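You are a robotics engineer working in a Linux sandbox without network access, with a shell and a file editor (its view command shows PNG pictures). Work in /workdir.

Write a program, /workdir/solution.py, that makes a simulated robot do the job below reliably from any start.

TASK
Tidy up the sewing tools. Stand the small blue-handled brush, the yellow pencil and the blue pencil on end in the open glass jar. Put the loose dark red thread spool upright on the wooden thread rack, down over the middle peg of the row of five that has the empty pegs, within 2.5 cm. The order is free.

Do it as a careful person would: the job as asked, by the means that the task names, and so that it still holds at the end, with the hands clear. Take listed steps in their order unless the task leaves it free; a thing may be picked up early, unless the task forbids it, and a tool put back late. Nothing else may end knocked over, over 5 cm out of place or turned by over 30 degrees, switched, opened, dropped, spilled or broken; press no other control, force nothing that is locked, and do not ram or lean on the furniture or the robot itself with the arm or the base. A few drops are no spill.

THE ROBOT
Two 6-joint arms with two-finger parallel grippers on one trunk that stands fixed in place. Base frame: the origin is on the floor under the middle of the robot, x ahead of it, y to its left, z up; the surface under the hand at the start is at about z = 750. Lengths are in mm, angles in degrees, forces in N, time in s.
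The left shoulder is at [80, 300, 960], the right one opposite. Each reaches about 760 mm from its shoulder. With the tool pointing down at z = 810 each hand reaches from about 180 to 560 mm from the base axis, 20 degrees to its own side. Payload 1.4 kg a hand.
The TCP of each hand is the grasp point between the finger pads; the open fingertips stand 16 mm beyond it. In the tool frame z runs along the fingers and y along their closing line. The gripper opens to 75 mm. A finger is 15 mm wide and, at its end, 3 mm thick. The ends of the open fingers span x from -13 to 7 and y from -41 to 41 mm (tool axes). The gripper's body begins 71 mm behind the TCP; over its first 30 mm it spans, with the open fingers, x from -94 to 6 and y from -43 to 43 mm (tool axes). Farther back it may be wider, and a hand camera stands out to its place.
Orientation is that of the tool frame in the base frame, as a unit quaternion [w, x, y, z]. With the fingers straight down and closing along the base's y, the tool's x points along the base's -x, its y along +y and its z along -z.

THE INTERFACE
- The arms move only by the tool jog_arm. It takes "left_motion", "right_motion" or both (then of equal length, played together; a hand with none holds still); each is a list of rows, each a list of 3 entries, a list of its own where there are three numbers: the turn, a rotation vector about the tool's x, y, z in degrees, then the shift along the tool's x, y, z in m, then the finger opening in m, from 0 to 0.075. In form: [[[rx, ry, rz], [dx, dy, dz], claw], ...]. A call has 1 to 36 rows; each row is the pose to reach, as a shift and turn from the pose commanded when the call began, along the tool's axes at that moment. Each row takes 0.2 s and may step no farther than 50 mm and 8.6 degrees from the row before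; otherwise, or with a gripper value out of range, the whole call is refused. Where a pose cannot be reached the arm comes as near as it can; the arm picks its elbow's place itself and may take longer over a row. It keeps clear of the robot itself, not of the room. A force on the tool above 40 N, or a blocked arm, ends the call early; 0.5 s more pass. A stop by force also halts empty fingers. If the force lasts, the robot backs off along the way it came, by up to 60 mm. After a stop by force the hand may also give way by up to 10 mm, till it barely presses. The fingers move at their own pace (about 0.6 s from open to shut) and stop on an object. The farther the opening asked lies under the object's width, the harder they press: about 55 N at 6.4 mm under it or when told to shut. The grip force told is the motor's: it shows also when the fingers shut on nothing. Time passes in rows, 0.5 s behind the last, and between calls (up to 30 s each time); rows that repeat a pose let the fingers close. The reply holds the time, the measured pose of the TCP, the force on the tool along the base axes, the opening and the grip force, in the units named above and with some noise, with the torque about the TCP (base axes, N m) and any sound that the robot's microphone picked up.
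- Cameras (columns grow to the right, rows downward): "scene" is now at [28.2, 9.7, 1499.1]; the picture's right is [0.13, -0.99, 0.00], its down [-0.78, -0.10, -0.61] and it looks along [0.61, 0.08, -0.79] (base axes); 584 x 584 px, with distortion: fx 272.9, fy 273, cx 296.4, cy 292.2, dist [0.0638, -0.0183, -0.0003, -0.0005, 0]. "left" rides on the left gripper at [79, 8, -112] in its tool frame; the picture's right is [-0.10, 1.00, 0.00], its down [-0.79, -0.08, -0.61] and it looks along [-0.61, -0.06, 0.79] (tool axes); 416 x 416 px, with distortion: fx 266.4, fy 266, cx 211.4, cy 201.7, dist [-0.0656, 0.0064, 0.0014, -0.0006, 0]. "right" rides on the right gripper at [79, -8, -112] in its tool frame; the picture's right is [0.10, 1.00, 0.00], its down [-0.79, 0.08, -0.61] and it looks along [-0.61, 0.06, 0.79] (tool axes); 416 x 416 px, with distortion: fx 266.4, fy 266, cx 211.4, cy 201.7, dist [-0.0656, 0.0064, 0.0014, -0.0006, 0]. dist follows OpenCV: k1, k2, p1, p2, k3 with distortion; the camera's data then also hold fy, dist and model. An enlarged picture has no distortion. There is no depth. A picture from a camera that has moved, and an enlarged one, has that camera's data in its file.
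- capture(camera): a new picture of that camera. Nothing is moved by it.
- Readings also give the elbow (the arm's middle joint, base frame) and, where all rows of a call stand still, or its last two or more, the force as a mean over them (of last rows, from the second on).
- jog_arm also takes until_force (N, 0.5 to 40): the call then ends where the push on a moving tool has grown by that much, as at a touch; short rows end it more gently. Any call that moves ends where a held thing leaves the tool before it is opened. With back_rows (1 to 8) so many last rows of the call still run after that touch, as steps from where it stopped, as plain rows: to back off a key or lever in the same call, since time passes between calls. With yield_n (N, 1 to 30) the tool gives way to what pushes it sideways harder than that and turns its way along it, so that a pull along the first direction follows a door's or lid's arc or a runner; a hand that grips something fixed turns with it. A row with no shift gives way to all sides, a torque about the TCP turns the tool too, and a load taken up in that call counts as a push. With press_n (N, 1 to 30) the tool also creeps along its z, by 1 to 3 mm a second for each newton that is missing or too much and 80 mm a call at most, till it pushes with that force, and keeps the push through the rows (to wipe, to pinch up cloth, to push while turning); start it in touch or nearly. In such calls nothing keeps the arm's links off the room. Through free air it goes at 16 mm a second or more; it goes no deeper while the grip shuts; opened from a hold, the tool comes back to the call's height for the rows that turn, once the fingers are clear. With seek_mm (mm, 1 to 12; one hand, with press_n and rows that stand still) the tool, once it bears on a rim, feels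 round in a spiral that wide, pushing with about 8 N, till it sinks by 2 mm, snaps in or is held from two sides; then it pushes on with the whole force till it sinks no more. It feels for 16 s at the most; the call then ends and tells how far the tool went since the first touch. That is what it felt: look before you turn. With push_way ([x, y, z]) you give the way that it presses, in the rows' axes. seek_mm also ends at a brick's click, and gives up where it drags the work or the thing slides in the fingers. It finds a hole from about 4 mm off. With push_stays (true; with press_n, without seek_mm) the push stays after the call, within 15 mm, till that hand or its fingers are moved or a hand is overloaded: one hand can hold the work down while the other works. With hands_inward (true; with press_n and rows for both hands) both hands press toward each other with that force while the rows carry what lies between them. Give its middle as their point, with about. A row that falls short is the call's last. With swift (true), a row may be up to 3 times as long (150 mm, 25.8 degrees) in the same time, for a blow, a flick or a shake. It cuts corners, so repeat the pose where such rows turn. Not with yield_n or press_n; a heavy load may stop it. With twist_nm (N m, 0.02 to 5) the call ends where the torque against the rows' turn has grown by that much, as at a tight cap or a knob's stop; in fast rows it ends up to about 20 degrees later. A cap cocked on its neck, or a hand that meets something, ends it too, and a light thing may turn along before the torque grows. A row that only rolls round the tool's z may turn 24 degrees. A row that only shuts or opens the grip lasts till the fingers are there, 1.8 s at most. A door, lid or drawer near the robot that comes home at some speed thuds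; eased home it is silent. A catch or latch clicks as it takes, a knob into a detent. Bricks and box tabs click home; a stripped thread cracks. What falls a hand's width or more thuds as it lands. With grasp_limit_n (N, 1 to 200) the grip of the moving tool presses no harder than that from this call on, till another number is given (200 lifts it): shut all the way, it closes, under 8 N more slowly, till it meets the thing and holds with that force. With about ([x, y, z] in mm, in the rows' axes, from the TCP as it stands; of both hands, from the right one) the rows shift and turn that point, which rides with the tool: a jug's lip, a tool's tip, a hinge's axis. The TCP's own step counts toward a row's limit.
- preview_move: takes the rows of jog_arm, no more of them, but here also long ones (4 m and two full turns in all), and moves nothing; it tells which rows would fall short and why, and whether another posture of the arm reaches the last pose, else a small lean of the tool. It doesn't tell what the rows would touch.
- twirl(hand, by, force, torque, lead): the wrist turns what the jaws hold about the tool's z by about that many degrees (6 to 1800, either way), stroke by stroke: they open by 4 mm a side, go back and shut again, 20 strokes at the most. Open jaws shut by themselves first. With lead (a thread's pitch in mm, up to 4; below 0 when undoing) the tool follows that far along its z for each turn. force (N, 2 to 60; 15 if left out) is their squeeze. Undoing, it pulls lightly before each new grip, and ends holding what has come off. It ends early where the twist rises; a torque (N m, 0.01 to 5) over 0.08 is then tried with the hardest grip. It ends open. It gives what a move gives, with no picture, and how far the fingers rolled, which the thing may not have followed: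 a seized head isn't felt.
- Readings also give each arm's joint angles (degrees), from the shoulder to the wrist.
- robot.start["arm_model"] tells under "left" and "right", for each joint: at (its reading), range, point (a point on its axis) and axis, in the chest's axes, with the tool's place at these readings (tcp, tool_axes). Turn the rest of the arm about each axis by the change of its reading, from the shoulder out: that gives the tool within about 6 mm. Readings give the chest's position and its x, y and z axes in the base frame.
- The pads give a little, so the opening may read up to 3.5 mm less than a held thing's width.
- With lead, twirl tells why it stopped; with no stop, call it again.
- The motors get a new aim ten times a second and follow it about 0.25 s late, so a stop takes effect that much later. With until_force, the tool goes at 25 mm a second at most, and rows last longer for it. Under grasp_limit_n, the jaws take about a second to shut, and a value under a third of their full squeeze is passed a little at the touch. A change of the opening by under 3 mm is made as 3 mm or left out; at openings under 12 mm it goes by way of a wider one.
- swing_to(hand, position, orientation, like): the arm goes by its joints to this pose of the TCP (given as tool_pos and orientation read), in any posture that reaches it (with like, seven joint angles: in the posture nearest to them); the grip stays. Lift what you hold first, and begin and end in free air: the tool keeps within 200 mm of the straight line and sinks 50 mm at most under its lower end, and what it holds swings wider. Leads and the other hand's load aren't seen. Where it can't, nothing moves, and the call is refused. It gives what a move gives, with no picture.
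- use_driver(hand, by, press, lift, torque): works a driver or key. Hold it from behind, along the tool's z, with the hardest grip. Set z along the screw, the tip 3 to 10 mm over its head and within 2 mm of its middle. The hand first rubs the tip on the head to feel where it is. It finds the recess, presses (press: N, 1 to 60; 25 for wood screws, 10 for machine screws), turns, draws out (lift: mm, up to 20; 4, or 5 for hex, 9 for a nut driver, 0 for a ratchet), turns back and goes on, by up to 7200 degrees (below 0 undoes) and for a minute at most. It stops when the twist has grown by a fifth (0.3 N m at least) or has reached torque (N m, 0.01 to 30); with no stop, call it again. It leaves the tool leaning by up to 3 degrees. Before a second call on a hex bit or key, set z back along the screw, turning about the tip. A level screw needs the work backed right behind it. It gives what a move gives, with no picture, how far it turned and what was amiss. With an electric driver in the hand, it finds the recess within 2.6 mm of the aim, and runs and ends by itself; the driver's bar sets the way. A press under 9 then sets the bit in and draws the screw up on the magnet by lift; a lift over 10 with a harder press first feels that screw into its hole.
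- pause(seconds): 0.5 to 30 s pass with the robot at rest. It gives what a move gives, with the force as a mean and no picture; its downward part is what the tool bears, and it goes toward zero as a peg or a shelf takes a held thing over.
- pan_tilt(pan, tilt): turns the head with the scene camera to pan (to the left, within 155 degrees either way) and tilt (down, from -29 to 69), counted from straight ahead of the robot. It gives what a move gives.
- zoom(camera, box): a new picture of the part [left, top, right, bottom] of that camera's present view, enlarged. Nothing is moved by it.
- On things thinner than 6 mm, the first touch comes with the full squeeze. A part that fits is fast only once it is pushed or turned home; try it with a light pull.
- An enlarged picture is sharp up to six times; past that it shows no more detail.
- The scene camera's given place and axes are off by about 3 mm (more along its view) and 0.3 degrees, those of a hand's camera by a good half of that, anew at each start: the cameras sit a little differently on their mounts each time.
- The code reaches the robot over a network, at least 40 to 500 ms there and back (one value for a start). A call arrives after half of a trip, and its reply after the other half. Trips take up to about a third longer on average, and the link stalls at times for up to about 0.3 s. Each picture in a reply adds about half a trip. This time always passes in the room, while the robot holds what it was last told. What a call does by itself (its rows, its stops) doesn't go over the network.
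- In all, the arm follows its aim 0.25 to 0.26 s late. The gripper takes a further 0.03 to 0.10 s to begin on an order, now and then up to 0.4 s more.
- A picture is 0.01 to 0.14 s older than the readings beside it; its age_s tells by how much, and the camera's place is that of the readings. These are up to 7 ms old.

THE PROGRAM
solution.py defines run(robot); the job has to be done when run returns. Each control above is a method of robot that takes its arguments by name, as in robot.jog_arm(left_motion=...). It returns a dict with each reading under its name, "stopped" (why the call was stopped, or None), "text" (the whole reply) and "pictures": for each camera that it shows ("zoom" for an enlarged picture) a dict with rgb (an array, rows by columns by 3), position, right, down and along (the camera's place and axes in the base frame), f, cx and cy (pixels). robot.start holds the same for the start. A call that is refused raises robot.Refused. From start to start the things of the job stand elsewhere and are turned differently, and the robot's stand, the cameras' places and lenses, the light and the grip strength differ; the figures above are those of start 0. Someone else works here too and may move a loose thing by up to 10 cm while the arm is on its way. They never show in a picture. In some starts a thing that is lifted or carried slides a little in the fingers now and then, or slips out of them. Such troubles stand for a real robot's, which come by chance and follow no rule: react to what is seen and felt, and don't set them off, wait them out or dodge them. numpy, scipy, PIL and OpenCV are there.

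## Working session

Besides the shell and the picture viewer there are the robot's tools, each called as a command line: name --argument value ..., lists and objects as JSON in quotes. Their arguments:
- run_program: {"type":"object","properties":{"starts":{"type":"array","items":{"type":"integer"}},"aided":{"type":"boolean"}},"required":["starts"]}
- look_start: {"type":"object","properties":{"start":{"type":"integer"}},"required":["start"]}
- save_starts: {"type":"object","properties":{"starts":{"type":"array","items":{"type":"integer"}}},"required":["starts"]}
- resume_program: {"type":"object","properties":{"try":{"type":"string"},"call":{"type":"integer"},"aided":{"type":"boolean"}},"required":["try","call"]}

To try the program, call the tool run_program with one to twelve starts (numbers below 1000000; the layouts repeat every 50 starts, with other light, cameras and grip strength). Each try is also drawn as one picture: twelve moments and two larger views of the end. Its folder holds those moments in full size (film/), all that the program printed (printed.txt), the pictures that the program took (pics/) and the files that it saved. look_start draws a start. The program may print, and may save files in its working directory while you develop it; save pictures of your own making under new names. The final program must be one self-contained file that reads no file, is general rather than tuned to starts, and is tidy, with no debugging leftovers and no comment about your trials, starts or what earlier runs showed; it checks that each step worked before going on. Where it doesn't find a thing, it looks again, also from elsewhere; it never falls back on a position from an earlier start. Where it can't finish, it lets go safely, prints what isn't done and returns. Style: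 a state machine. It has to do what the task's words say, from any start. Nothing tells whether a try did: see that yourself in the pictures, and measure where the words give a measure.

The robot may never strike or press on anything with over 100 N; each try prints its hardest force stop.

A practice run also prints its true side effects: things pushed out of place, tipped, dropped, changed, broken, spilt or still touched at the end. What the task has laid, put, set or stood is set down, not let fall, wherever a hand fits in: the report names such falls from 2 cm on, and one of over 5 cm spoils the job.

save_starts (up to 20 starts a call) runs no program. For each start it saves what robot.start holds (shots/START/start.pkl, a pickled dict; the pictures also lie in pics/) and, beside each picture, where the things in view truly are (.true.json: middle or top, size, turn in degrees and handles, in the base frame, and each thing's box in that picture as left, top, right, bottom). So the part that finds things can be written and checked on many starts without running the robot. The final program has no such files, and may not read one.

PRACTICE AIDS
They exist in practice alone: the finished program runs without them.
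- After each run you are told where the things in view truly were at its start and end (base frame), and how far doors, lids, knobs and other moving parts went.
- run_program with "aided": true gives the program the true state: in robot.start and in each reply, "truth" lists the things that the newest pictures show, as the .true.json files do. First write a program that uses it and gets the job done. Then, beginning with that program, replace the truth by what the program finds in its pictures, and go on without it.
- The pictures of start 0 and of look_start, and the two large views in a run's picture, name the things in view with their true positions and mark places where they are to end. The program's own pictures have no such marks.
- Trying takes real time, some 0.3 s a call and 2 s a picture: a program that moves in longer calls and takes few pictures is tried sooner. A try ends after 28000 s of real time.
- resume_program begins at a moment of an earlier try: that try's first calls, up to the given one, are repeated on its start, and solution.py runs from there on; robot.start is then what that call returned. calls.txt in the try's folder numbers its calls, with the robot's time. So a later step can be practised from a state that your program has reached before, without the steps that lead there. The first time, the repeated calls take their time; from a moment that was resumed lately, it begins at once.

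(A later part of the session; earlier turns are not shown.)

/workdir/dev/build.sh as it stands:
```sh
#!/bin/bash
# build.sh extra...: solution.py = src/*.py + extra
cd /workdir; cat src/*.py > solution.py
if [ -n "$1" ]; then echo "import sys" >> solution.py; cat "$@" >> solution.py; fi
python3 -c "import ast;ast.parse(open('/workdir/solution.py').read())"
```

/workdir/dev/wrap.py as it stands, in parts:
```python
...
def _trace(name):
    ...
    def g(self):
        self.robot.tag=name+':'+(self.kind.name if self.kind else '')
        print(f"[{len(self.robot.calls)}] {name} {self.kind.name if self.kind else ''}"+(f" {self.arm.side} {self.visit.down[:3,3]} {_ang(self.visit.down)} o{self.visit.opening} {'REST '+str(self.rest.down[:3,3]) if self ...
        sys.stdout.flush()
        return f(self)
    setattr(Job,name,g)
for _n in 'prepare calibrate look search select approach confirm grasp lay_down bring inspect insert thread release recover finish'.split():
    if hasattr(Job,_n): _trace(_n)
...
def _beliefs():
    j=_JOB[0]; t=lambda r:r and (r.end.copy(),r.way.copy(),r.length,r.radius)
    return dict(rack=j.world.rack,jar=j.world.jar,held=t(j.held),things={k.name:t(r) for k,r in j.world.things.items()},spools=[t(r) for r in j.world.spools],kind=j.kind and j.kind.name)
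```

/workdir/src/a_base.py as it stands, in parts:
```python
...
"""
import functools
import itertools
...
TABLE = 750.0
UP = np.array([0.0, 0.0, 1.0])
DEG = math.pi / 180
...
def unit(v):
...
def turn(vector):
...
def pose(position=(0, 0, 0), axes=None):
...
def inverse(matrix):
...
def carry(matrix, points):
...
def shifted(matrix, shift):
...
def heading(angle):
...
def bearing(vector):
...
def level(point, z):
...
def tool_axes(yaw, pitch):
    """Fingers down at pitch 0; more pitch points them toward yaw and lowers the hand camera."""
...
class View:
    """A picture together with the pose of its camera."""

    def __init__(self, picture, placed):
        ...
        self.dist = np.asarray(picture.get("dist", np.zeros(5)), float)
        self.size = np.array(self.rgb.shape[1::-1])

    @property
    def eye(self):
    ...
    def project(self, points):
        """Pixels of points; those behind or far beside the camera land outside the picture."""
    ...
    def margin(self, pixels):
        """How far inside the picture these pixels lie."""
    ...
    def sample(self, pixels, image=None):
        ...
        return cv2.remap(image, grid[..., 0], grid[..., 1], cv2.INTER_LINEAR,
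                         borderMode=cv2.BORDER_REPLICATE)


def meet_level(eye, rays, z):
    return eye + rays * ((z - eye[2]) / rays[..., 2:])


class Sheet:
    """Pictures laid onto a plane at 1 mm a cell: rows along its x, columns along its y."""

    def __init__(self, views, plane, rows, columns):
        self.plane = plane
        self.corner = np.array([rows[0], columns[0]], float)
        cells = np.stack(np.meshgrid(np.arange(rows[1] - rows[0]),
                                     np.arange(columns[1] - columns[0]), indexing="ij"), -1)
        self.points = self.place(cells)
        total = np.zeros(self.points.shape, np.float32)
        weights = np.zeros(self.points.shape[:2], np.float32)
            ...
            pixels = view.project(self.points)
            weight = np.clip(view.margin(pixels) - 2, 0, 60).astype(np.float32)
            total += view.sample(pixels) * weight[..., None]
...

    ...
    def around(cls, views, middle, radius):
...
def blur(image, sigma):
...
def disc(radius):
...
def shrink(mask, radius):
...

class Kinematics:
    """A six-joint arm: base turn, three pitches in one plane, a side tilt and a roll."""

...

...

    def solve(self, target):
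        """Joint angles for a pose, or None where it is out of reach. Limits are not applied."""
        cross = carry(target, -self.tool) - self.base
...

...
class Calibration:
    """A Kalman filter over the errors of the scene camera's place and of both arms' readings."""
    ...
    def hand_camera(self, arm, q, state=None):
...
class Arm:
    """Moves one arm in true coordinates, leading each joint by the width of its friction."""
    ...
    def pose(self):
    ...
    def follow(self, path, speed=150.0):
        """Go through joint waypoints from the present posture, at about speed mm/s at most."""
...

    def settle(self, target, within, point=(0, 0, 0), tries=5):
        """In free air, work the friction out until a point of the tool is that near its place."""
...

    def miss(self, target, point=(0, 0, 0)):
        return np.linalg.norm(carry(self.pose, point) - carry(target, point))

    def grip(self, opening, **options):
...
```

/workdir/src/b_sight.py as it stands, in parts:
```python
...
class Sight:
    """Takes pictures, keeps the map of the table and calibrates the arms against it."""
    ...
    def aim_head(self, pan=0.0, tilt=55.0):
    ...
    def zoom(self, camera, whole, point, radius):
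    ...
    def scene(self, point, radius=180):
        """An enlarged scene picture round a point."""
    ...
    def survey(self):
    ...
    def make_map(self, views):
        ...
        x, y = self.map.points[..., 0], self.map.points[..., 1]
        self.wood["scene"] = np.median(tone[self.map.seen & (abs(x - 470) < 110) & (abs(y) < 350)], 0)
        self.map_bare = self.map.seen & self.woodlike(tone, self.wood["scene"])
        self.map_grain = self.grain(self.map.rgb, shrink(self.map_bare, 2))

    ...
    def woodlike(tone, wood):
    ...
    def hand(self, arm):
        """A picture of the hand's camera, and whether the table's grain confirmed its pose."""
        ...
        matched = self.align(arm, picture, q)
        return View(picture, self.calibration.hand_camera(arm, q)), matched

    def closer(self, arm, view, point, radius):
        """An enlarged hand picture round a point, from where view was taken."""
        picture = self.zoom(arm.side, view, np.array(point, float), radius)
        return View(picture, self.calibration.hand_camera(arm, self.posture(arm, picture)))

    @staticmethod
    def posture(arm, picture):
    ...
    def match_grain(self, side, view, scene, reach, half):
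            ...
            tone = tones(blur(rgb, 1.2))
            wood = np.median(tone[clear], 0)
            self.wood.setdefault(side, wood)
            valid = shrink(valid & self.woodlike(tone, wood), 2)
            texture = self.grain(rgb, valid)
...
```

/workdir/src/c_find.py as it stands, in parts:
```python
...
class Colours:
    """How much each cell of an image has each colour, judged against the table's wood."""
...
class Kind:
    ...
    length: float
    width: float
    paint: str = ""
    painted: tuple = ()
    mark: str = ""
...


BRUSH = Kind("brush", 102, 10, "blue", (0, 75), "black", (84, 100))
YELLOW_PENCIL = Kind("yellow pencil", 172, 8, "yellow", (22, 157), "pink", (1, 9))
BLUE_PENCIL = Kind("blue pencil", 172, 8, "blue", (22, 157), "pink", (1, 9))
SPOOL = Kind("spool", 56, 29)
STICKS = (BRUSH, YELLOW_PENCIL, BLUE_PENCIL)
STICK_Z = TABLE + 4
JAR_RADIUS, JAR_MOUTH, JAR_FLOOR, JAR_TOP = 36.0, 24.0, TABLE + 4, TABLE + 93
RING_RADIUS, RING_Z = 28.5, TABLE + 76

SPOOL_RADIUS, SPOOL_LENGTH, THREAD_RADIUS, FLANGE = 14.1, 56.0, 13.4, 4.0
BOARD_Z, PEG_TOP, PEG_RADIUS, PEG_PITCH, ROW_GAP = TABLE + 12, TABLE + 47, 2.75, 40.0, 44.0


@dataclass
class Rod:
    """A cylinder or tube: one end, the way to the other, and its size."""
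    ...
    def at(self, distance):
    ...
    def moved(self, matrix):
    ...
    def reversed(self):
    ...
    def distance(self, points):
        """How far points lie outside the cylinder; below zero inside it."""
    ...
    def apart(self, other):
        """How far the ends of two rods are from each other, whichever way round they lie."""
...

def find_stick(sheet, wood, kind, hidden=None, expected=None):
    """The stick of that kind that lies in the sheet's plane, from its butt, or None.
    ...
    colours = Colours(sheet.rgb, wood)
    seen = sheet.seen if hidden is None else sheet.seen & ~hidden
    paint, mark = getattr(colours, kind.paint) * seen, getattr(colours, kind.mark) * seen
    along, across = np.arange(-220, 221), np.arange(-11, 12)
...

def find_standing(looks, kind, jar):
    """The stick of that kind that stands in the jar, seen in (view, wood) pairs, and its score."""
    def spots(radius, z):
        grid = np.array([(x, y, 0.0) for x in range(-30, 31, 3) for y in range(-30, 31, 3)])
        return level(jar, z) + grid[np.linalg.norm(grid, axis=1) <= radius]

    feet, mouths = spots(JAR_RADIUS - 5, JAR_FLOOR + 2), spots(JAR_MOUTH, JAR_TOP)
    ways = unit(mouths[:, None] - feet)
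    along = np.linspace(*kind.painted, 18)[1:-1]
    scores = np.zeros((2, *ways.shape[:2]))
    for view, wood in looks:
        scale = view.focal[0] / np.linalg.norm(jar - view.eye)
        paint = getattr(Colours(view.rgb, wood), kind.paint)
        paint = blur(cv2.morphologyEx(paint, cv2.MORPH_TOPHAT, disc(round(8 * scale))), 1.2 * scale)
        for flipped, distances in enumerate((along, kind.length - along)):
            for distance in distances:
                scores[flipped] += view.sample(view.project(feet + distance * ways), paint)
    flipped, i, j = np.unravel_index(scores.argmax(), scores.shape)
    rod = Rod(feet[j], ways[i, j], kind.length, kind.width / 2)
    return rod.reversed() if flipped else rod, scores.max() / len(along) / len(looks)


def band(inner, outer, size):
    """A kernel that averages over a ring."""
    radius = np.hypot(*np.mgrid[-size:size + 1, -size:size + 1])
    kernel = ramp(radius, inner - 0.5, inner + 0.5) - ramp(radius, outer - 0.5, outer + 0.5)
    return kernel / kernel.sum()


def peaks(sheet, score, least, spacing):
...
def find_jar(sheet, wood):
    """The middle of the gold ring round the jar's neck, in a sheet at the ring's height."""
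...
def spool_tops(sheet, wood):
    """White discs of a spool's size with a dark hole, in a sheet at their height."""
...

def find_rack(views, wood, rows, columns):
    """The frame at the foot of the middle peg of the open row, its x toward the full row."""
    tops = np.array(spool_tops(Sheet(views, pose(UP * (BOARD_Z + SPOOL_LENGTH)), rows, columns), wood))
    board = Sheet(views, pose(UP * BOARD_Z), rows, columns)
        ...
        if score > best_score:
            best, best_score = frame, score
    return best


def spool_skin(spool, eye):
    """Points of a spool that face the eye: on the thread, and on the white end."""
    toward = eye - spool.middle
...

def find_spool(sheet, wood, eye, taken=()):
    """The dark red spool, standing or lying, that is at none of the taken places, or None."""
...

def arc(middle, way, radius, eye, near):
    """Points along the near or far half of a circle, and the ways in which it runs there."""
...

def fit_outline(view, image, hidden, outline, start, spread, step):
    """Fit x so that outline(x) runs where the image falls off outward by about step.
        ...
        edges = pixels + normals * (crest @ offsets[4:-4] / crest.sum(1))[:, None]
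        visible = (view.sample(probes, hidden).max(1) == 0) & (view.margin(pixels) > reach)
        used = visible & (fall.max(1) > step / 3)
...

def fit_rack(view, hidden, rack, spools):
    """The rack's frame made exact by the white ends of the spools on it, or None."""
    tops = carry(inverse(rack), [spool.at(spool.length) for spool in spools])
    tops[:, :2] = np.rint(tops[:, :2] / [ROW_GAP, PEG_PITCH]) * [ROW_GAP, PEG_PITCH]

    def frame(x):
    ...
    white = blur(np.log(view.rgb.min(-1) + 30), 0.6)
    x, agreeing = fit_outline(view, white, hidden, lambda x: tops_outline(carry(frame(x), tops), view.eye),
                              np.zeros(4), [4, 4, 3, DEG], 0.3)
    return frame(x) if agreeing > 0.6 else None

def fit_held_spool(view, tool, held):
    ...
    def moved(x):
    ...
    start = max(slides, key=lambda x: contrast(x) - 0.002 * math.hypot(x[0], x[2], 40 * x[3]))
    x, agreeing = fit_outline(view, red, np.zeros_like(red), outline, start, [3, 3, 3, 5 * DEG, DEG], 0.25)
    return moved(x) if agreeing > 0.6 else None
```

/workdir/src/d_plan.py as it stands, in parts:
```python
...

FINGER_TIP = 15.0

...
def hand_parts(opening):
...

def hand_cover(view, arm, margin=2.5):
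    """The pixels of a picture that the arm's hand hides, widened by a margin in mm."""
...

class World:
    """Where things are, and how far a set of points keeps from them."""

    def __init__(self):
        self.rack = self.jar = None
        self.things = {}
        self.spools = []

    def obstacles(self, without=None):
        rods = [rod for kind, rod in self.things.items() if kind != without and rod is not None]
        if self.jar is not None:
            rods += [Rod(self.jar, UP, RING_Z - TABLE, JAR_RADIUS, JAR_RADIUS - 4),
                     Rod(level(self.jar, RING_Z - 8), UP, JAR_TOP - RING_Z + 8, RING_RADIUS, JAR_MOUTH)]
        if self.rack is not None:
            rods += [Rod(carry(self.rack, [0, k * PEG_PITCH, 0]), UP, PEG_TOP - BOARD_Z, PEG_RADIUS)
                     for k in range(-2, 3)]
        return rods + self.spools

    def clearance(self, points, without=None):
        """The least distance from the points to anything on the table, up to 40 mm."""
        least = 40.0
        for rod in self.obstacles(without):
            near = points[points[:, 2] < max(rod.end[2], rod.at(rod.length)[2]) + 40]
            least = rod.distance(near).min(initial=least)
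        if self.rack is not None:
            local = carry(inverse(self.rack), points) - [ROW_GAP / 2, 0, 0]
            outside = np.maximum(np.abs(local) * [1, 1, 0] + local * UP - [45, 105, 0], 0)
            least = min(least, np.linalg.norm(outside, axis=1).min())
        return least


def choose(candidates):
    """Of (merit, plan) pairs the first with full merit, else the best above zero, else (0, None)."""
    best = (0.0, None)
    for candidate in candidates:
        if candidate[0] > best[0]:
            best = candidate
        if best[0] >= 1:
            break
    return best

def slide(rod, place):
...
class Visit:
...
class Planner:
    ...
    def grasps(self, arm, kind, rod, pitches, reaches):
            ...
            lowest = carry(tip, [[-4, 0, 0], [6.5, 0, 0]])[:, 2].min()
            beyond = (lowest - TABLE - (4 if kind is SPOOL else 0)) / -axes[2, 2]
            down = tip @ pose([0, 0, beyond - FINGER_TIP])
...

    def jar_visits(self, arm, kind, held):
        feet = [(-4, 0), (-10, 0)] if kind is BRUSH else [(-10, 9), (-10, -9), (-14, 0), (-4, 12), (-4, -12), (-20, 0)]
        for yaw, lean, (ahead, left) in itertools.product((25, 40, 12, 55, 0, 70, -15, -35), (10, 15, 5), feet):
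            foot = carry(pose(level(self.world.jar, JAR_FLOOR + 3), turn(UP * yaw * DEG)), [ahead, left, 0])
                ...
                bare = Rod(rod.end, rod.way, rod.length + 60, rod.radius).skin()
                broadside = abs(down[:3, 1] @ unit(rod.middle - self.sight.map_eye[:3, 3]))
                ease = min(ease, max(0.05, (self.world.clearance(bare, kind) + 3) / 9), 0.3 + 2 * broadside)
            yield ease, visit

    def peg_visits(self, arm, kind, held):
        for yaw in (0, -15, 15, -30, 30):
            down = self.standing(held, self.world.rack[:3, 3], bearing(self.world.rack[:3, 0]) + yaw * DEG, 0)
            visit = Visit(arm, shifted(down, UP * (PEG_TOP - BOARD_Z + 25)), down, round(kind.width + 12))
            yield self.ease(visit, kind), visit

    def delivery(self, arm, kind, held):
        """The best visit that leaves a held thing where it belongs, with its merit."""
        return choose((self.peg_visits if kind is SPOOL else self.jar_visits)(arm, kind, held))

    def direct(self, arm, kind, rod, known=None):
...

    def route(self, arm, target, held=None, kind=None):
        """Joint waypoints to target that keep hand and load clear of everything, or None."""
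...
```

```bash
cd /workdir && python3 - <<'E'
import re
def sub(s,a,b,n=1):
    assert s.count(a)>=1,a
    return s.replace(a,b) if n==0 else s.replace(a,b,n)
a=open('src/a_base.py').read(); d=open('src/d_plan.py').read(); b=open('src/b_sight.py').read(); c=open('src/c_find.py').read()
# hand model moves to the arms' section, masks belong to the view
i,j,k=d.index('FINGER_TIP = 15.0'),d.index('def hand_cover'),d.index('class World')
model=d[i:j]; d=d[:i]+d[k:]
a=sub(a,'class Kinematics:',model+'class Kinematics:')
a=sub(a,'''    """A picture together with the pose of its camera."""''','''    """A picture, the pose of its camera and a mask of the pixels that are to be left out."""''')
a=sub(a,'''        self.size = np.array(self.rgb.shape[1::-1])
''','''        self.size = np.array(self.rgb.shape[1::-1])
        self.cover = np.zeros(self.rgb.shape[:2], np.uint8)
''')
a=sub(a,'''                         borderMode=cv2.BORDER_REPLICATE)
''','''                         borderMode=cv2.BORDER_REPLICATE)

    def shows(self, pixels):
        return (self.margin(pixels) > 2) & (self.sample(pixels, self.cover) == 0)

    def without(self, solids, margin=2.5):
        """This view with what the convex solids hide left out, and a margin in mm round it."""
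        view = copy.copy(self)
        view.cover = self.cover.copy()
        for points in solids:
            depth = (points - self.eye) @ self.pose[:3, 2]
            if depth.min() > 25:
                outline = cv2.convexHull(np.rint(self.project(points)).astype(np.int32))
                cv2.fillConvexPoly(view.cover, outline, 1)
                cv2.polylines(view.cover, [outline], True, 1, int(1 + 2 * margin * self.focal[0] / depth.mean()))
        return view
''')
a=sub(a,'''np.clip(view.margin(pixels) - 2, 0, 60).astype(np.float32)''','''np.minimum(view.margin(pixels), 60).astype(np.float32) * view.shows(pixels)''')
a=sub(a,'import functools','import copy\nimport functools')
i,j=a.index('    def settle('),a.index('    def miss(')
a=a[:i]+a[j:]
a=sub(a,'''    def miss(self, target, point=(0, 0, 0)):
        return np.linalg.norm(carry(self.pose, point) - carry(target, point))
''','''    def miss(self, target):
        return np.linalg.norm(self.pose[:3, 3] - target[:3, 3])
''')
a=sub(a,'''    def solve(self, target):
        """The joint readings''','''    def solids(self):
        tool = self.pose
        return [carry(tool, part) for part in hand_parts(round(self.opening))]

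    def solve(self, target):
        """The joint readings''')
b=sub(b,'''        return View(picture, self.calibration.hand_camera(arm, q)), matched

    def closer(self, arm, view, point, radius):
        """An enlarged hand picture round a point, from where view was taken."""
        picture = self.zoom(arm.side, view, np.array(point, float), radius)
        return View(picture, self.calibration.hand_camera(arm, self.posture(arm, picture)))
''','''        return View(picture, self.calibration.hand_camera(arm, q)).without(arm.solids()), matched
''')
b=sub(b,'''            wood = np.median(tone[clear], 0)
            self.wood.setdefault(side, wood)
            valid = shrink(valid & self.woodlike(tone, wood), 2)''','''            self.wood[side] = np.median(tone[clear], 0)
            valid = shrink(valid & self.woodlike(tone, self.wood[side]), 2)''')
b=sub(b,'''        self.wood["scene"] = np.median(tone[self.map.seen & (abs(x - 470) < 110) & (abs(y) < 350)], 0)
''','''        middle = self.map.seen & (abs(x - 470) < 110) & (abs(y) < 350)
        self.wood = dict.fromkeys(("scene", "left", "right"), np.median(tone[middle], 0))
''')
c=sub(c,"14.1, 56.0, 13.4, 4.0","14.1, 56.0, 13.25, 4.4")
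c=sub(c,"def find_stick(sheet, wood, kind, hidden=None, expected=None):","def find_stick(sheet, wood, kind, expected=None):")
c=sub(c,"    seen = sheet.seen if hidden is None else sheet.seen & ~hidden\n","    seen = shrink(sheet.seen, 2)\n")
i,j=c.index('def find_standing'),c.index('def band(')
c=c[:i]+'''def find_standing(looks, kind, jar):
    """The stick of that kind that stands in the jar, as (view, wood) pairs show it, or None."""
    def spots(radius, z):
        grid = np.array([(x, y, 0.0) for x in range(-30, 31, 3) for y in range(-30, 31, 3)])
        return level(jar, z) + grid[np.linalg.norm(grid, axis=1) <= radius]

    def paint(view, wood):
        scale = view.focal[0] / np.linalg.norm(jar - view.eye)
        painted = getattr(Colours(view.rgb, wood), kind.paint) * (view.cover == 0)
        thin = cv2.morphologyEx(painted, cv2.MORPH_TOPHAT, disc(round(12 * scale)))
        return np.pad(blur(thin, 1.2 * scale)[1:-1, 1:-1], 1)

    feet, mouths = spots(JAR_RADIUS - 5, JAR_FLOOR + 2), spots(JAR_MOUTH, JAR_TOP)
    ways = unit(mouths[:, None] - feet)
    along = np.linspace(*kind.painted, 17)[1:-1]
    paints = [(view, paint(view, wood)) for view, wood in looks]
    samples = np.array([[[view.sample(view.project(feet + distance * ways), image) for distance in distances]
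                         for view, image in paints] for distances in (along, kind.length - along[::-1])])
    scores = samples.sum((1, 2))
    flipped, i, j = np.unravel_index(scores.argmax(), scores.shape)
    found = samples[flipped, :, :, i, j].max(0)
    print("   standing", kind.name, flipped, samples[flipped, :, :, i, j].mean(1) * 100, found.mean(), found[-5:].mean())
    if found.mean() < 0.35 or found[-5:].mean() < 0.25:
        return None
    rod = Rod(feet[j], ways[i, j], kind.length, kind.width / 2)
    return rod.reversed() if flipped else rod


'''+c[j:]
i,j=c.index('def find_spool'),c.index('def arc(')
c=c[:i]+'''def find_spool(sheet, wood, eye, world):
    """The dark red spool, standing or lying on the table or the rack's board, or None."""
    colours = Colours(sheet.rgb, wood)
    red, white = blur(colours.dark_red * sheet.seen, 1.5), blur(colours.white * sheet.seen, 1.5)

    def best_shift(guess, reach, step):
        steps = np.arange(-reach, reach + 0.1, step)
        shifts = np.array([(x, y, 0) for x in steps for y in steps])
        thread, face = (meet_level(eye, skin + shifts[:, None] - eye, sheet.plane[2, 3])
                        for skin in spool_skin(guess, eye))
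        score = sheet.at(red, thread).mean(1) + sheet.at(white - red, face).mean(1)
        for other in world.racked_spools():
            score *= np.linalg.norm((guess.middle + shifts - other.end)[:, :2], axis=1) > 22
        return score.max(), guess.moved(pose(shifts[score.argmax()]))

    _, _, stats, middles = cv2.connectedComponentsWithStats((red > 0.5).astype(np.uint8))
    guesses = [(SPOOL_LENGTH / 2, UP)] + [(SPOOL_RADIUS, heading(a * DEG)) for a in range(0, 180, 6)]
    found = []
    for middle in middles[1:][stats[1:, cv2.CC_STAT_AREA] > 250]:
        ray = sheet.place(middle[::-1]) - eye
        for (height, way), floor in itertools.product(guesses, (TABLE, BOARD_Z)):
            guess = Rod(meet_level(eye, ray, floor + height) - way * SPOOL_LENGTH / 2, way,
                        SPOOL_LENGTH, SPOOL_RADIUS)
            score, spool = best_shift(best_shift(guess, 21, 3)[1], 2, 0.5)
            if world.floor(spool.middle) == floor:
                found.append((score, spool))
    score, spool = max(found, key=lambda pair: pair[0], default=(0, None))
    print("   spool score", score)
    return spool if score > 1.15 else None


'''+c[j:]
c=sub(c,"def fit_outline(view, image, hidden, outline","def fit_outline(view, image, outline")
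c=sub(c,"(view.sample(probes, hidden).max(1) == 0) & (view.margin(pixels) > reach)","view.shows(probes).all(1)")
c=sub(c,'''def fit_rack(view, hidden, rack, spools):
    """The rack's frame made exact by the white ends of the spools on it, or None."""
    tops = carry(inverse(rack), [spool.at(spool.length) for spool in spools])
    tops[:, :2] = np.rint(tops[:, :2] / [ROW_GAP, PEG_PITCH]) * [ROW_GAP, PEG_PITCH]
''','''def fit_rack(view, rack, pegs):
    """The rack's frame made exact by the white ends of the spools on these pegs, or None."""
    tops = np.array(pegs) + UP * SPOOL_LENGTH
''')
c=sub(c,"fit_outline(view, white, hidden, lambda","fit_outline(view, white, lambda")
c=sub(c,"fit_outline(view, red, np.zeros_like(red), outline","fit_outline(View(view.picture, view.pose), red, outline")
c=sub(c,'''    return frame(x) if agreeing''','''    print("   rack fit", x, round(agreeing, 2))
    return frame(x) if agreeing''')
c=sub(c,'''    return moved(x) if agreeing''','''    print("   held fit", x[:3], x[3:] / DEG, round(agreeing, 2))
    return moved(x) if agreeing''')
c=sub(c,'''def find_rack(views, wood, rows, columns):
    """The frame at the foot of the middle peg of the open row, its x toward the full row."""''','''def find_rack(views, wood, rows, columns):
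    """The frame at the foot of the open row's middle peg, its x toward the full row, and the
    places in that frame of the pegs that bear a spool. None where it isn't seen."""''')
c=sub(c,'''            best, best_score = frame, score
    return best
''','''            best, best_score = frame, score
    if best is None:
        return None
    seen = carry(inverse(best), tops) * [1, 1, 0]
    return best, [peg for peg in PEGS if peg[0] > 0 or np.linalg.norm(seen - peg, axis=1).min() < 6]
''')
c=sub(c,"TABLE + 47, 2.75, 40.0, 44.0\n","TABLE + 47, 2.75, 40.0, 44.0\nPEGS = np.array([(x, k * PEG_PITCH, 0) for x in (0, ROW_GAP) for k in range(-2, 3)])\n")
i,j=d.index('class World'),d.index('def choose')
d=d[:i]+'''class World:
    """Where things are, and how far a set of points keeps from them."""

    BOARD = np.array([45.0, 105.0])

    def __init__(self):
        self.rack = self.jar = None
        self.full_pegs, self.other_spools = [], []
        self.things = dict.fromkeys((*STICKS, SPOOL))

    def racked_spools(self):
        if self.rack is None:
            return []
        return [Rod(carry(self.rack, peg), UP, SPOOL_LENGTH, SPOOL_RADIUS) for peg in self.full_pegs]

    def off_board(self, points):
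        """How far points lie beyond the edges of the rack's board, along its two sides."""
        local = carry(inverse(self.rack), points)[..., :2] - [ROW_GAP / 2, 0]
        return np.maximum(np.abs(local) - self.BOARD, 0)

    def floor(self, point):
        return TABLE if self.rack is None or self.off_board(point).any() else BOARD_Z

    def obstacles(self, without):
        rods = [rod for kind, rod in self.things.items() if kind != without and rod is not None]
        if self.jar is not None:
            rods += [Rod(self.jar, UP, RING_Z - TABLE, JAR_RADIUS, JAR_RADIUS - 4),
                     Rod(level(self.jar, RING_Z - 8), UP, JAR_TOP - RING_Z + 8, RING_RADIUS, JAR_MOUTH)]
        if self.rack is not None:
            rods += [Rod(carry(self.rack, peg), UP, PEG_TOP - BOARD_Z, PEG_RADIUS) for peg in PEGS[:5]]
        return rods + self.racked_spools() + self.other_spools

    def clearance(self, points, without=None):
        """The least distance from the points to anything on the table, up to 40 mm."""
        least = 40.0
        for rod in self.obstacles(without):
            near = points[points[:, 2] < max(rod.end[2], rod.at(rod.length)[2]) + 40]
            least = rod.distance(near).min(initial=least)
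        if self.rack is not None:
            outside = np.c_[self.off_board(points), np.maximum(points[:, 2] - BOARD_Z, 0)]
            least = min(least, np.linalg.norm(outside, axis=1).min())
        return least


'''+d[j:]
d=sub(d,"beyond = (lowest - TABLE - (4 if kind is SPOOL else 0))","beyond = (lowest - self.world.floor(tip[:3, 3]) - (5 if kind is SPOOL else 0))")
d=sub(d,'''                broadside = abs(down[:3, 1] @ unit(rod.middle - self.sight.map_eye[:3, 3]))
                ease = min(ease, max(0.05, (self.world.clearance(bare, kind) + 3) / 9), 0.3 + 2 * broadside)
''','''                ease = min(ease, max(0.05, (self.world.clearance(bare, kind) + 3) / 9))
''')
d=sub(d,'''    def peg_visits(''','''    def showing(self, arm, kind, held):
        """A pose beside the jar in which the scene camera sees a held stick from its side."""
        sight_line = bearing(self.world.jar - self.sight.map_eye[:3, 3])

        def rated():
            for aside, askew in itertools.product((-90, -60, -125, 90), (45, 60, 33)):
                foot = level(self.world.jar + 90 * heading(sight_line + aside * DEG), JAR_TOP + 10)
                tool = self.standing(held, foot, sight_line + askew * DEG, 15 * DEG)
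                yield self.ease(Visit(arm, tool, tool, round(kind.width)), kind), tool

        return choose(rated())[1]

    def peg_visits(''')
d=sub(d,"UP * (PEG_TOP - BOARD_Z + 25)","UP * (PEG_TOP - BOARD_Z + 18)")
for n,s in(('a_base',a),('b_sight',b),('c_find',c),('d_plan',d)): open(f'src/{n}.py','w').write(s)
E
cat > src/e_job.py <<'E'


# ------------------------------------------------------------------------- the state machine

class Setback(Exception):
    """A step didn't work out. The state machine recovers and looks again."""


def need(condition, complaint):
    if not condition:
        raise Setback(complaint)


class Job:
    """Each state is a method that does one step, checks it and returns the next state.

    prepare > look > select > approach > confirm > grasp, and from there
        a stick:          show > insert > release > look
        the spool:        aim > thread > release > look
        an awkward grip:  lay_down > look
    select leads to search where a thing is missing and to finish where nothing is left to try.
    A setback in any state leads to recover.
    """

    ORDER = (*STICKS, SPOOL)
    ATTEMPTS, SETBACKS, TRIES_IN_HAND = 10, 40, 6

    # Tool poses as x, y, z, yaw and pitch (degrees), for the right arm; the left mirrors them.
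    HOME = (230, -470, 1000, -45, 10)
    CALIBRATION_STOPS = [(420, -260, 905, 0, 0), (430, -200, 890, 70, -15), (420, -300, 885, -60, -15),
                         (470, -270, 900, 20, 35), (400, -150, 890, 20, -10), (390, -340, 890, 0, -15),
                         (440, -120, 900, -40, 0)]
    SEARCH_STOPS = [(440, -300, 930, 0, 0), (420, -70, 930, 20, 0), (400, -250, 930, -70, 0),
                    (400, -200, 930, 90, 0), (560, -330, 950, 15, 25), (560, -80, 960, 20, 25)]

    def __init__(self, robot):
        self.robot = robot
        calibration = Calibration()
        self.left, self.right = (Arm(robot, side, calibration) for side in ("left", "right"))
        self.sight, self.world = Sight(robot, calibration), World()
        self.planner = Planner(self.world, self.sight)
        self.attempts = dict.fromkeys(self.ORDER, 0)
        self.setbacks = self.tries = 0
        self.lifted, self.done = set(), set()
        self.kind, self.arm = self.ORDER[0], self.right
        self.pickup = self.rest = self.goal = self.held = self.doubted = None
        self.side_looks = []

    def run(self):
        state = self.prepare
        while state is not None:
            try:
                state = state()
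            except (Setback, self.robot.Refused) as setback:
                print(f"Setback in {state.__name__}: {setback}")
                self.setbacks += 1
                state = self.recover if self.setbacks < self.SETBACKS else self.finish

    # ----- moves

    def check_move(self, arm, completed):
        if self.held is not None and arm is self.arm:
            need(self.holding(), f"the {self.kind.name} slipped out")
        need(completed, f"the move ended early ({arm.reply['stopped']})")

    def travel(self, arm, target):
        carrying = self.held is not None and arm is self.arm
        path = self.planner.route(arm, target, *((self.held, self.kind) if carrying else ()))
        need(path is not None, "no clear way")
        self.check_move(arm, arm.follow(path))

    def glide(self, target, speed=80.0):
        self.check_move(self.arm, self.arm.glide(target, speed))

    @staticmethod
    def station(arm, x, y, z, yaw, pitch):
        return pose([x, y * arm.kin.sense, z], tool_axes(yaw * arm.kin.sense * DEG, pitch * DEG))

    def tour(self, arm, stops):
        """Hand pictures from those of the stops that can be reached."""
        arm.claw = 75.0
        for stop in stops:
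            path = self.planner.route(arm, self.station(arm, *stop))
            if path is not None:
                self.check_move(arm, arm.follow(path))
                yield self.sight.hand(arm)

    def park(self):
        for arm in (self.right, self.left):
            if arm.miss(self.station(arm, *self.HOME)) > 30:
                self.travel(arm, self.station(arm, *self.HOME))

    def holding(self):
        return self.kind.width - 5.5 < self.arm.opening < self.kind.width + 4

    # ----- seeing

    def locate(self, views, wood):
        """Fill in from these views whatever is not known yet."""
        world, area = self.world, (Sight.MAP_ROWS, Sight.MAP_COLUMNS)
        if world.jar is None:
            world.jar = find_jar(Sheet(views, pose(UP * RING_Z), *area), wood)
        if world.rack is None:
            world.rack, full_pegs = find_rack(views, wood, *area) or (None, [])
            world.full_pegs = world.full_pegs or full_pegs
        standing = self.jar_contents() if world.jar is not None else {}
        views = [view.without([rod.skin() for rod in standing.values()], 6) for view in views]
        sheet = Sheet(views, pose(UP * STICK_Z), *area)
        for kind in STICKS:
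            if world.things[kind] is None:
                lying = find_stick(sheet, wood, kind)
                world.things[kind] = lying or standing.get(kind)
                self.mark(kind, lying is None and (kind in standing or kind in self.done))
        if world.things[SPOOL] is None:
            spool = world.things[SPOOL] = find_spool(sheet, wood, views[0].eye, world)
            if spool is not None and world.rack is not None:
                self.mark(SPOOL, spool.way[2] > 0.9 and np.linalg.norm(spool.end - world.rack[:3, 3]) < 7)

    def jar_contents(self):
        """Those of the sticks that have been lifted which now stand in the jar."""
        jar, contents = self.world.jar, {}
        kinds = [kind for kind in reversed(STICKS) if kind in self.lifted]
        if kinds:
            looks = [(self.sight.scene(level(jar, JAR_TOP), 130), self.sight.wood["scene"])]
            looks += [(view, wood) for view, wood, jar_then in self.side_looks if math.dist(jar, jar_then) < 8]
            for kind in kinds:
                alike = [rod.skin() for other, rod in contents.items() if other.paint == kind.paint]
                rod = find_standing([(view.without(alike, 1), wood) for view, wood in looks], kind, jar)
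                if rod is not None:
                    contents[kind] = rod
        return contents

    def mark(self, kind, done):
        (self.done.add if done else self.done.discard)(kind)

    def known(self, kind):
        place = self.world.rack if kind is SPOOL else self.world.jar
        return place is not None and (kind in self.done or self.world.things[kind] is not None)

    # ----- states

    def prepare(self):
        """Map the table, and let each arm learn from it where its hand truly is."""
        self.park()
        self.sight.aim_head()
        self.sight.make_map(self.sight.survey())
        for arm in (self.left, self.right):
            matches = 0
            for _, matched in self.tour(arm, self.CALIBRATION_STOPS):
                matches += matched
                if matches == 4:
                    break
            self.park()
        return self.look

    def look(self):
        """With the arms out of the way, find everything anew and see what is done."""
        self.park()
        world, wood, views = self.world, self.sight.wood["scene"], self.sight.survey()
        world.jar = world.rack = None
        world.things = dict.fromkeys(world.things)
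        self.locate(views, wood)
        tops = spool_tops(Sheet(views, pose(UP * (TABLE + SPOOL_LENGTH)), Sight.MAP_ROWS, Sight.MAP_COLUMNS), wood)
        own = world.racked_spools() + [rod for rod in world.things.values() if rod is not None]
        world.other_spools = [Rod(level(top, TABLE), UP, SPOOL_LENGTH, SPOOL_RADIUS) for top in tops
                              if all(rod.distance(top) > 12 for rod in own)]
        return self.select

    def select(self):
        """Choose the next thing, the arm and the grasp."""
        for kind in self.ORDER:
            if kind in self.done or self.attempts[kind] >= self.ATTEMPTS:
                continue
            self.kind = kind
            if not self.known(kind):
                self.attempts[kind] += 2
                return self.search
            arms = (self.left, self.right) if kind is SPOOL else (self.right, self.left)
            self.pickup, self.rest = self.planner.plan(arms, kind, self.world.things[kind])
            if self.pickup is not None:
                self.attempts[kind] += 1
                self.arm = self.pickup.arm
                return self.approach
        return self.finish

    def search(self):
        """Look with the hands' cameras for what the scene camera didn't show."""
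        for arm in (self.left, self.right) if self.kind is SPOOL else (self.right, self.left):
            for view, _ in self.tour(arm, self.SEARCH_STOPS):
                self.locate([view], self.sight.wood[arm.side])
                if self.known(self.kind):
                    self.park()
                    return self.select
            self.park()
        self.attempts[self.kind] += 3
        return self.look

    def approach(self):
        self.arm.claw = min(self.pickup.opening + 20.0, 75.0)
        self.travel(self.arm, self.pickup.over)
        return self.confirm

    def confirm(self):
        """See from just above that the thing is still there, and centre the grasp on it.

        Where the hand's camera can't make it out, the scene camera has to show it there twice.
        """
        kind, expected = self.kind, self.world.things[self.kind]
        view, wood = self.sight.hand(self.arm)[0], self.sight.wood[self.arm.side]
        sheet = Sheet.around([view], level(expected.middle, STICK_Z), 150)
        if kind is SPOOL:
            rod = find_spool(sheet, wood, view.eye, self.world)
        else:
            rod = find_stick(sheet, wood, kind, expected)
        print("   confirm", rod, expected)
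        if rod is None and self.doubted is not None and self.doubted.apart(expected) < 6:
            rod = expected
        self.doubted = expected if rod is None else None
        need(rod is not None and rod.apart(expected) < 15, f"the {kind.name} isn't seen where it was")
        motion = slide(expected, rod)
        self.world.things[kind], self.pickup = expected.moved(motion), self.pickup.moved(motion)
        return self.grasp

    def grasp(self):
        """Go down round the thing, shut the fingers and lift it."""
        arm, visit, kind = self.arm, self.pickup, self.kind
        arm.claw = visit.opening
        self.glide(shifted(visit.down, UP * (45 if kind is SPOOL else 16)))
        self.glide(shifted(visit.down, -UP * kind.press), 50)
        tool, height = arm.pose, arm.pose[2, 3] - visit.down[2, 3]
        print("   down", (inverse(visit.down) @ arm.pose)[:3, 3], round(height, 1), arm.reply[arm.side + "_force"])
        need(height < 7, "the fingers came down on something")
        arm.grip(0)
        print("   gripped", arm.opening)
        need(self.holding(), f"the fingers closed to {arm.opening:.1f} mm")
        rod = self.world.things[kind].moved(inverse(shifted(tool, -UP * height) if kind.press else tool))
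        self.held = Rod(rod.end * [1, 0, 1], unit(rod.way * [1, 0, 1]), rod.length, rod.radius)
        self.lifted.add(kind)
        self.tries = 0
        self.glide(visit.over)
        if self.rest is not None:
            return self.lay_down
        return self.aim if kind is SPOOL else self.show

    def lay_down(self):
        """Set the held thing on the table."""
        self.travel(self.arm, self.rest.over)
        self.glide(shifted(self.rest.down, -UP * 3), 50)
        self.arm.grip(self.rest.opening)
        self.held = None
        self.glide(self.rest.over)
        return self.look

    def plan_goal(self):
        self.tries += 1
        need(self.tries <= self.TRIES_IN_HAND, f"the {self.kind.name} doesn't go into its place")
        self.goal = self.planner.delivery(self.arm, self.kind, self.held, self.tries - 1)[1]
        need(self.goal is not None, f"the {self.kind.name} can't be brought to its place in this grip")

    def show(self):
        """Beside the jar, see how the stick sits in the fingers and where the jar is now."""
        arm, world, wood = self.arm, self.world, self.sight.wood["scene"]
        beside = self.planner.showing(arm, self.kind, self.held)
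        need(beside is not None, "there is no room beside the jar")
        self.travel(arm, beside)
        view = self.sight.scene((level(world.jar, JAR_TOP) + beside[:3, 3]) / 2, 170).without(arm.solids(), 0)
        jar = find_jar(Sheet.around([view], level(world.jar, RING_Z), 50), wood)
        need(jar is not None and math.dist(jar, world.jar) < 8, "the jar isn't seen where it was")
        world.jar = jar
        held = find_held_stick(view, wood, self.kind, arm.pose, self.held)
        print("   show", arm.opening, held, self.held)
        self.held = held or self.held
        return self.insert

    def insert(self):
        """Lower the stick through the jar's mouth, in steps that show if it meets anything."""
        self.plan_goal()
        over, down = self.goal.over, self.goal.down
        print("   goal", down[:3, 3], foot_first(self.held).moved(down))
        self.travel(self.arm, over)
        for part in (0.3, 0.55, 0.8, 1.0):
            target = over + part * (down - over)
            self.glide(target, 60)
            print("   insert", self.arm.pose[:3, 3] - target[:3, 3], self.arm.reply[self.arm.side + "_force"])
            if self.arm.miss(target) > (8 if part < 1 else 12):
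                self.glide(over, 60)
                return self.show
        return self.release

    def aim(self):
        """Bring the spool's hole just over the peg, measuring both in the hand's pictures."""
        arm, world = self.arm, self.world
        self.plan_goal()
        if self.tries == 1:
            self.travel(arm, self.goal.over)
        for _ in range(6):
            view = self.sight.hand(arm)[0]
            self.held = fit_held_spool(view, arm.pose, self.held) or self.held
            spool = foot_first(self.held).moved(arm.pose)
            rack = fit_rack(view.without([spool.skin()]), world.rack, world.full_pegs)
            need(rack is not None, "the rack isn't seen where it was")
            world.rack = rack
            self.goal = self.planner.delivery(arm, SPOOL, self.held)[1] or self.goal
            off = spool.end - carry(rack, UP * (PEG_TOP - BOARD_Z))
            print("   aim", off, spool.way * 57)
            if math.hypot(*off[:2]) < 1.3 and off[2] < 9 and spool.way[2] > math.cos(3 * DEG):
                break
            self.glide(shifted(self.goal.down, UP * (PEG_TOP - BOARD_Z + max(off[2] / 2, 5))), 40)
        return self.thread

    def thread(self):
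        """Lower the spool over the peg, in steps that show if it sits on the peg's top."""
        for height in (26, 13, -1):
            target = shifted(self.goal.down, UP * height)
            self.glide(target, 30)
            print("   thread", self.arm.pose[:3, 3] - target[:3, 3], self.arm.reply[self.arm.side + "_force"])
            if self.arm.pose[2, 3] - target[2, 3] > 6:
                self.glide(shifted(self.goal.down, UP * (PEG_TOP - BOARD_Z + 10)), 40)
                return self.aim
        return self.release

    def release(self):
        """Open, draw the hand back and, at the jar, take a picture from the side."""
        arm = self.arm
        self.world.things[self.kind] = self.held.moved(arm.pose)
        arm.grip(self.goal.opening)
        self.held = None
        self.glide(arm.pose @ pose([0, 0, -80]))
        if self.kind is not SPOOL:
            arm.grip(70)
            self.side_looks = [(self.sight.hand(arm)[0], self.sight.wood[arm.side], self.world.jar)]
        return self.look

    def recover(self):
        """Take what is held back to where it came from; with an empty hand, get clear."""
        if self.sight.map is None:
            return self.prepare
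        if self.held is not None and self.holding():
            self.rest = self.pickup
            return self.lay_down
        self.held = None
        if self.arm.opening < self.kind.width + 5:
            self.arm.grip(self.kind.width + 10)
        if self.arm.pose[2, 3] < JAR_TOP + 60:
            self.arm.glide(self.arm.pose @ pose([0, 0, -50]))
        return self.look

    def finish(self):
        """Let go of anything still held where it can't fall, clear the hands and report."""
        try:
            if self.held is not None and self.holding():
                for _ in range(30):
                    lower = shifted(self.arm.pose, -UP * 10)
                    if not self.arm.glide(lower, 40) or self.arm.miss(lower) > 6:
                        break
                self.arm.grip(self.kind.width + 15)
                self.arm.glide(self.arm.pose @ pose([0, 0, -60]))
            self.held = None
            self.park()
        except (Setback, self.robot.Refused) as setback:
            print(f"The arms are not parked: {setback}")
        left = [kind.name for kind in self.ORDER if kind not in self.done]
        print("Not done: " + ", ".join(left) if left else "All four things are in their places.")
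        return None


def run(robot):
    Job(robot).run()
E
python3 - <<'E'
def sub(s,a,b):
    assert s.count(a)==1,(s.count(a),a)
    return s.replace(a,b)
d=open('/workdir/src/d_plan.py').read(); c=open('/workdir/src/c_find.py').read()
d=sub(d,'''    def route(self''','''    def plan(self, arms, kind, rod):
        """A grasp and, where the thing has to be laid down and taken anew, the place for that."""
        merit, visit = self.direct(arms[0], kind, rod)
        if merit < 0.6:
            other_merit, visits = self.detour(arms, kind, rod)
            if other_merit > merit:
                return visits
        return visit, None

    def route(self''')
d=sub(d,'''    def delivery(self, arm, kind, held):
        """The best visit that leaves a held thing where it belongs, with its merit."""
        return choose((self.peg_visits if kind is SPOOL else self.jar_visits)(arm, kind, held))
''','''    def delivery(self, arm, kind, held, variant=0):
        """The best visit that leaves a held thing where it belongs, with its merit."""
        return choose(self.peg_visits(arm, held) if kind is SPOOL else self.jar_visits(arm, kind, held, variant))
''')
d=sub(d,"def peg_visits(self, arm, kind, held):","def peg_visits(self, arm, held):")
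d=sub(d,'''down, round(kind.width + 12))
            yield self.ease(visit, kind), visit''','''down, round(SPOOL.width + 12))
            yield self.ease(visit, SPOOL), visit''')
d=sub(d,'''    def jar_visits(self, arm, kind, held):
        feet = [(-4, 0), (-10, 0)] if kind is BRUSH else [(-10, 9), (-10, -9), (-14, 0), (-4, 12), (-4, -12), (-20, 0)]
''','''    def jar_visits(self, arm, kind, held, variant):
        """Ways into the jar; each variant but the first keeps to one place on its floor."""
        feet = [(-4, 0), (-10, 0), (-6, 7), (-6, -7)] if kind is BRUSH else [
            (-10, 9), (-10, -9), (-14, 0), (-4, 12), (-4, -12), (-20, 0)]
        feet = [feet[variant % len(feet)]] if variant else feet
''')
c=sub(c,'''    width: float
    paint''','''    width: float
    press: float = 0.0
    paint''')
c=sub(c,'102, 10, "blue"','102, 10, 4, "blue"'); c=sub(c,'172, 8, "yellow"','172, 8, 4, "yellow"'); c=sub(c,'172, 8, "blue"','172, 8, 4, "blue"')
c=sub(c,'''def find_standing(''','''def find_held_stick(view, wood, kind, tool, held):
    """A held stick in the tool frame, as a view from the side shows it, or None.

    Its distance from the camera follows from its having to pass between the fingertips.
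    """
    plane = tool @ pose(held.middle, turn([math.pi / 2, 0, 0]))
    rod = find_stick(Sheet([view], plane, (-150, 151), (-150, 151)), wood, kind, held.moved(tool))
    if rod is None:
        return None
    rod = rod.moved(inverse(tool))
    pinch = held.at((UP * FINGER_TIP - held.end) @ held.way)
    sight_line = unit(rod.middle - carry(inverse(tool), view.eye))
    across = np.cross(rod.way, [0, 1, 0])
    slope = sight_line @ across
    depth = (pinch - rod.end) @ across * slope / (slope ** 2 + 0.05)
    return rod.moved(pose(sight_line * np.clip(depth, -15, 15)))


def find_standing(''')
open('/workdir/src/d_plan.py','w').write(d); open('/workdir/src/c_find.py','w').write(c)
w=open('/workdir/dev/wrap.py').read()
w=w.replace("self.visit","self.pickup").replace("name in('approach','insert','thread')","name in('approach',)").replace("bring inspect","show aim").replace("j.world.spools","j.world.racked_spools()").replace("return dict(rack=","return dict(full_pegs=j.world.full_pegs,rack=")
w=w.replace('''        return f(self)
''','''        n=f(self)
        if name in('look','search'): print('   seen',{k.name[:4]:(r.middle.round().astype(int).tolist() if r else None) for k,r in self.world.things.items()},'jar',self.world.jar,'others',len(self.world.other_spools),'pegs',len(self.world.full_pegs),'done',[k.name[:4] for k in self.done])
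        return n
''')
open('/workdir/dev/wrap.py','w').write(w)
E
dev/build.sh dev/wrap.py; python3 -m pyflakes solution.py 2>&1 | head
```

```text
python3.13: No module named pyflakes
```

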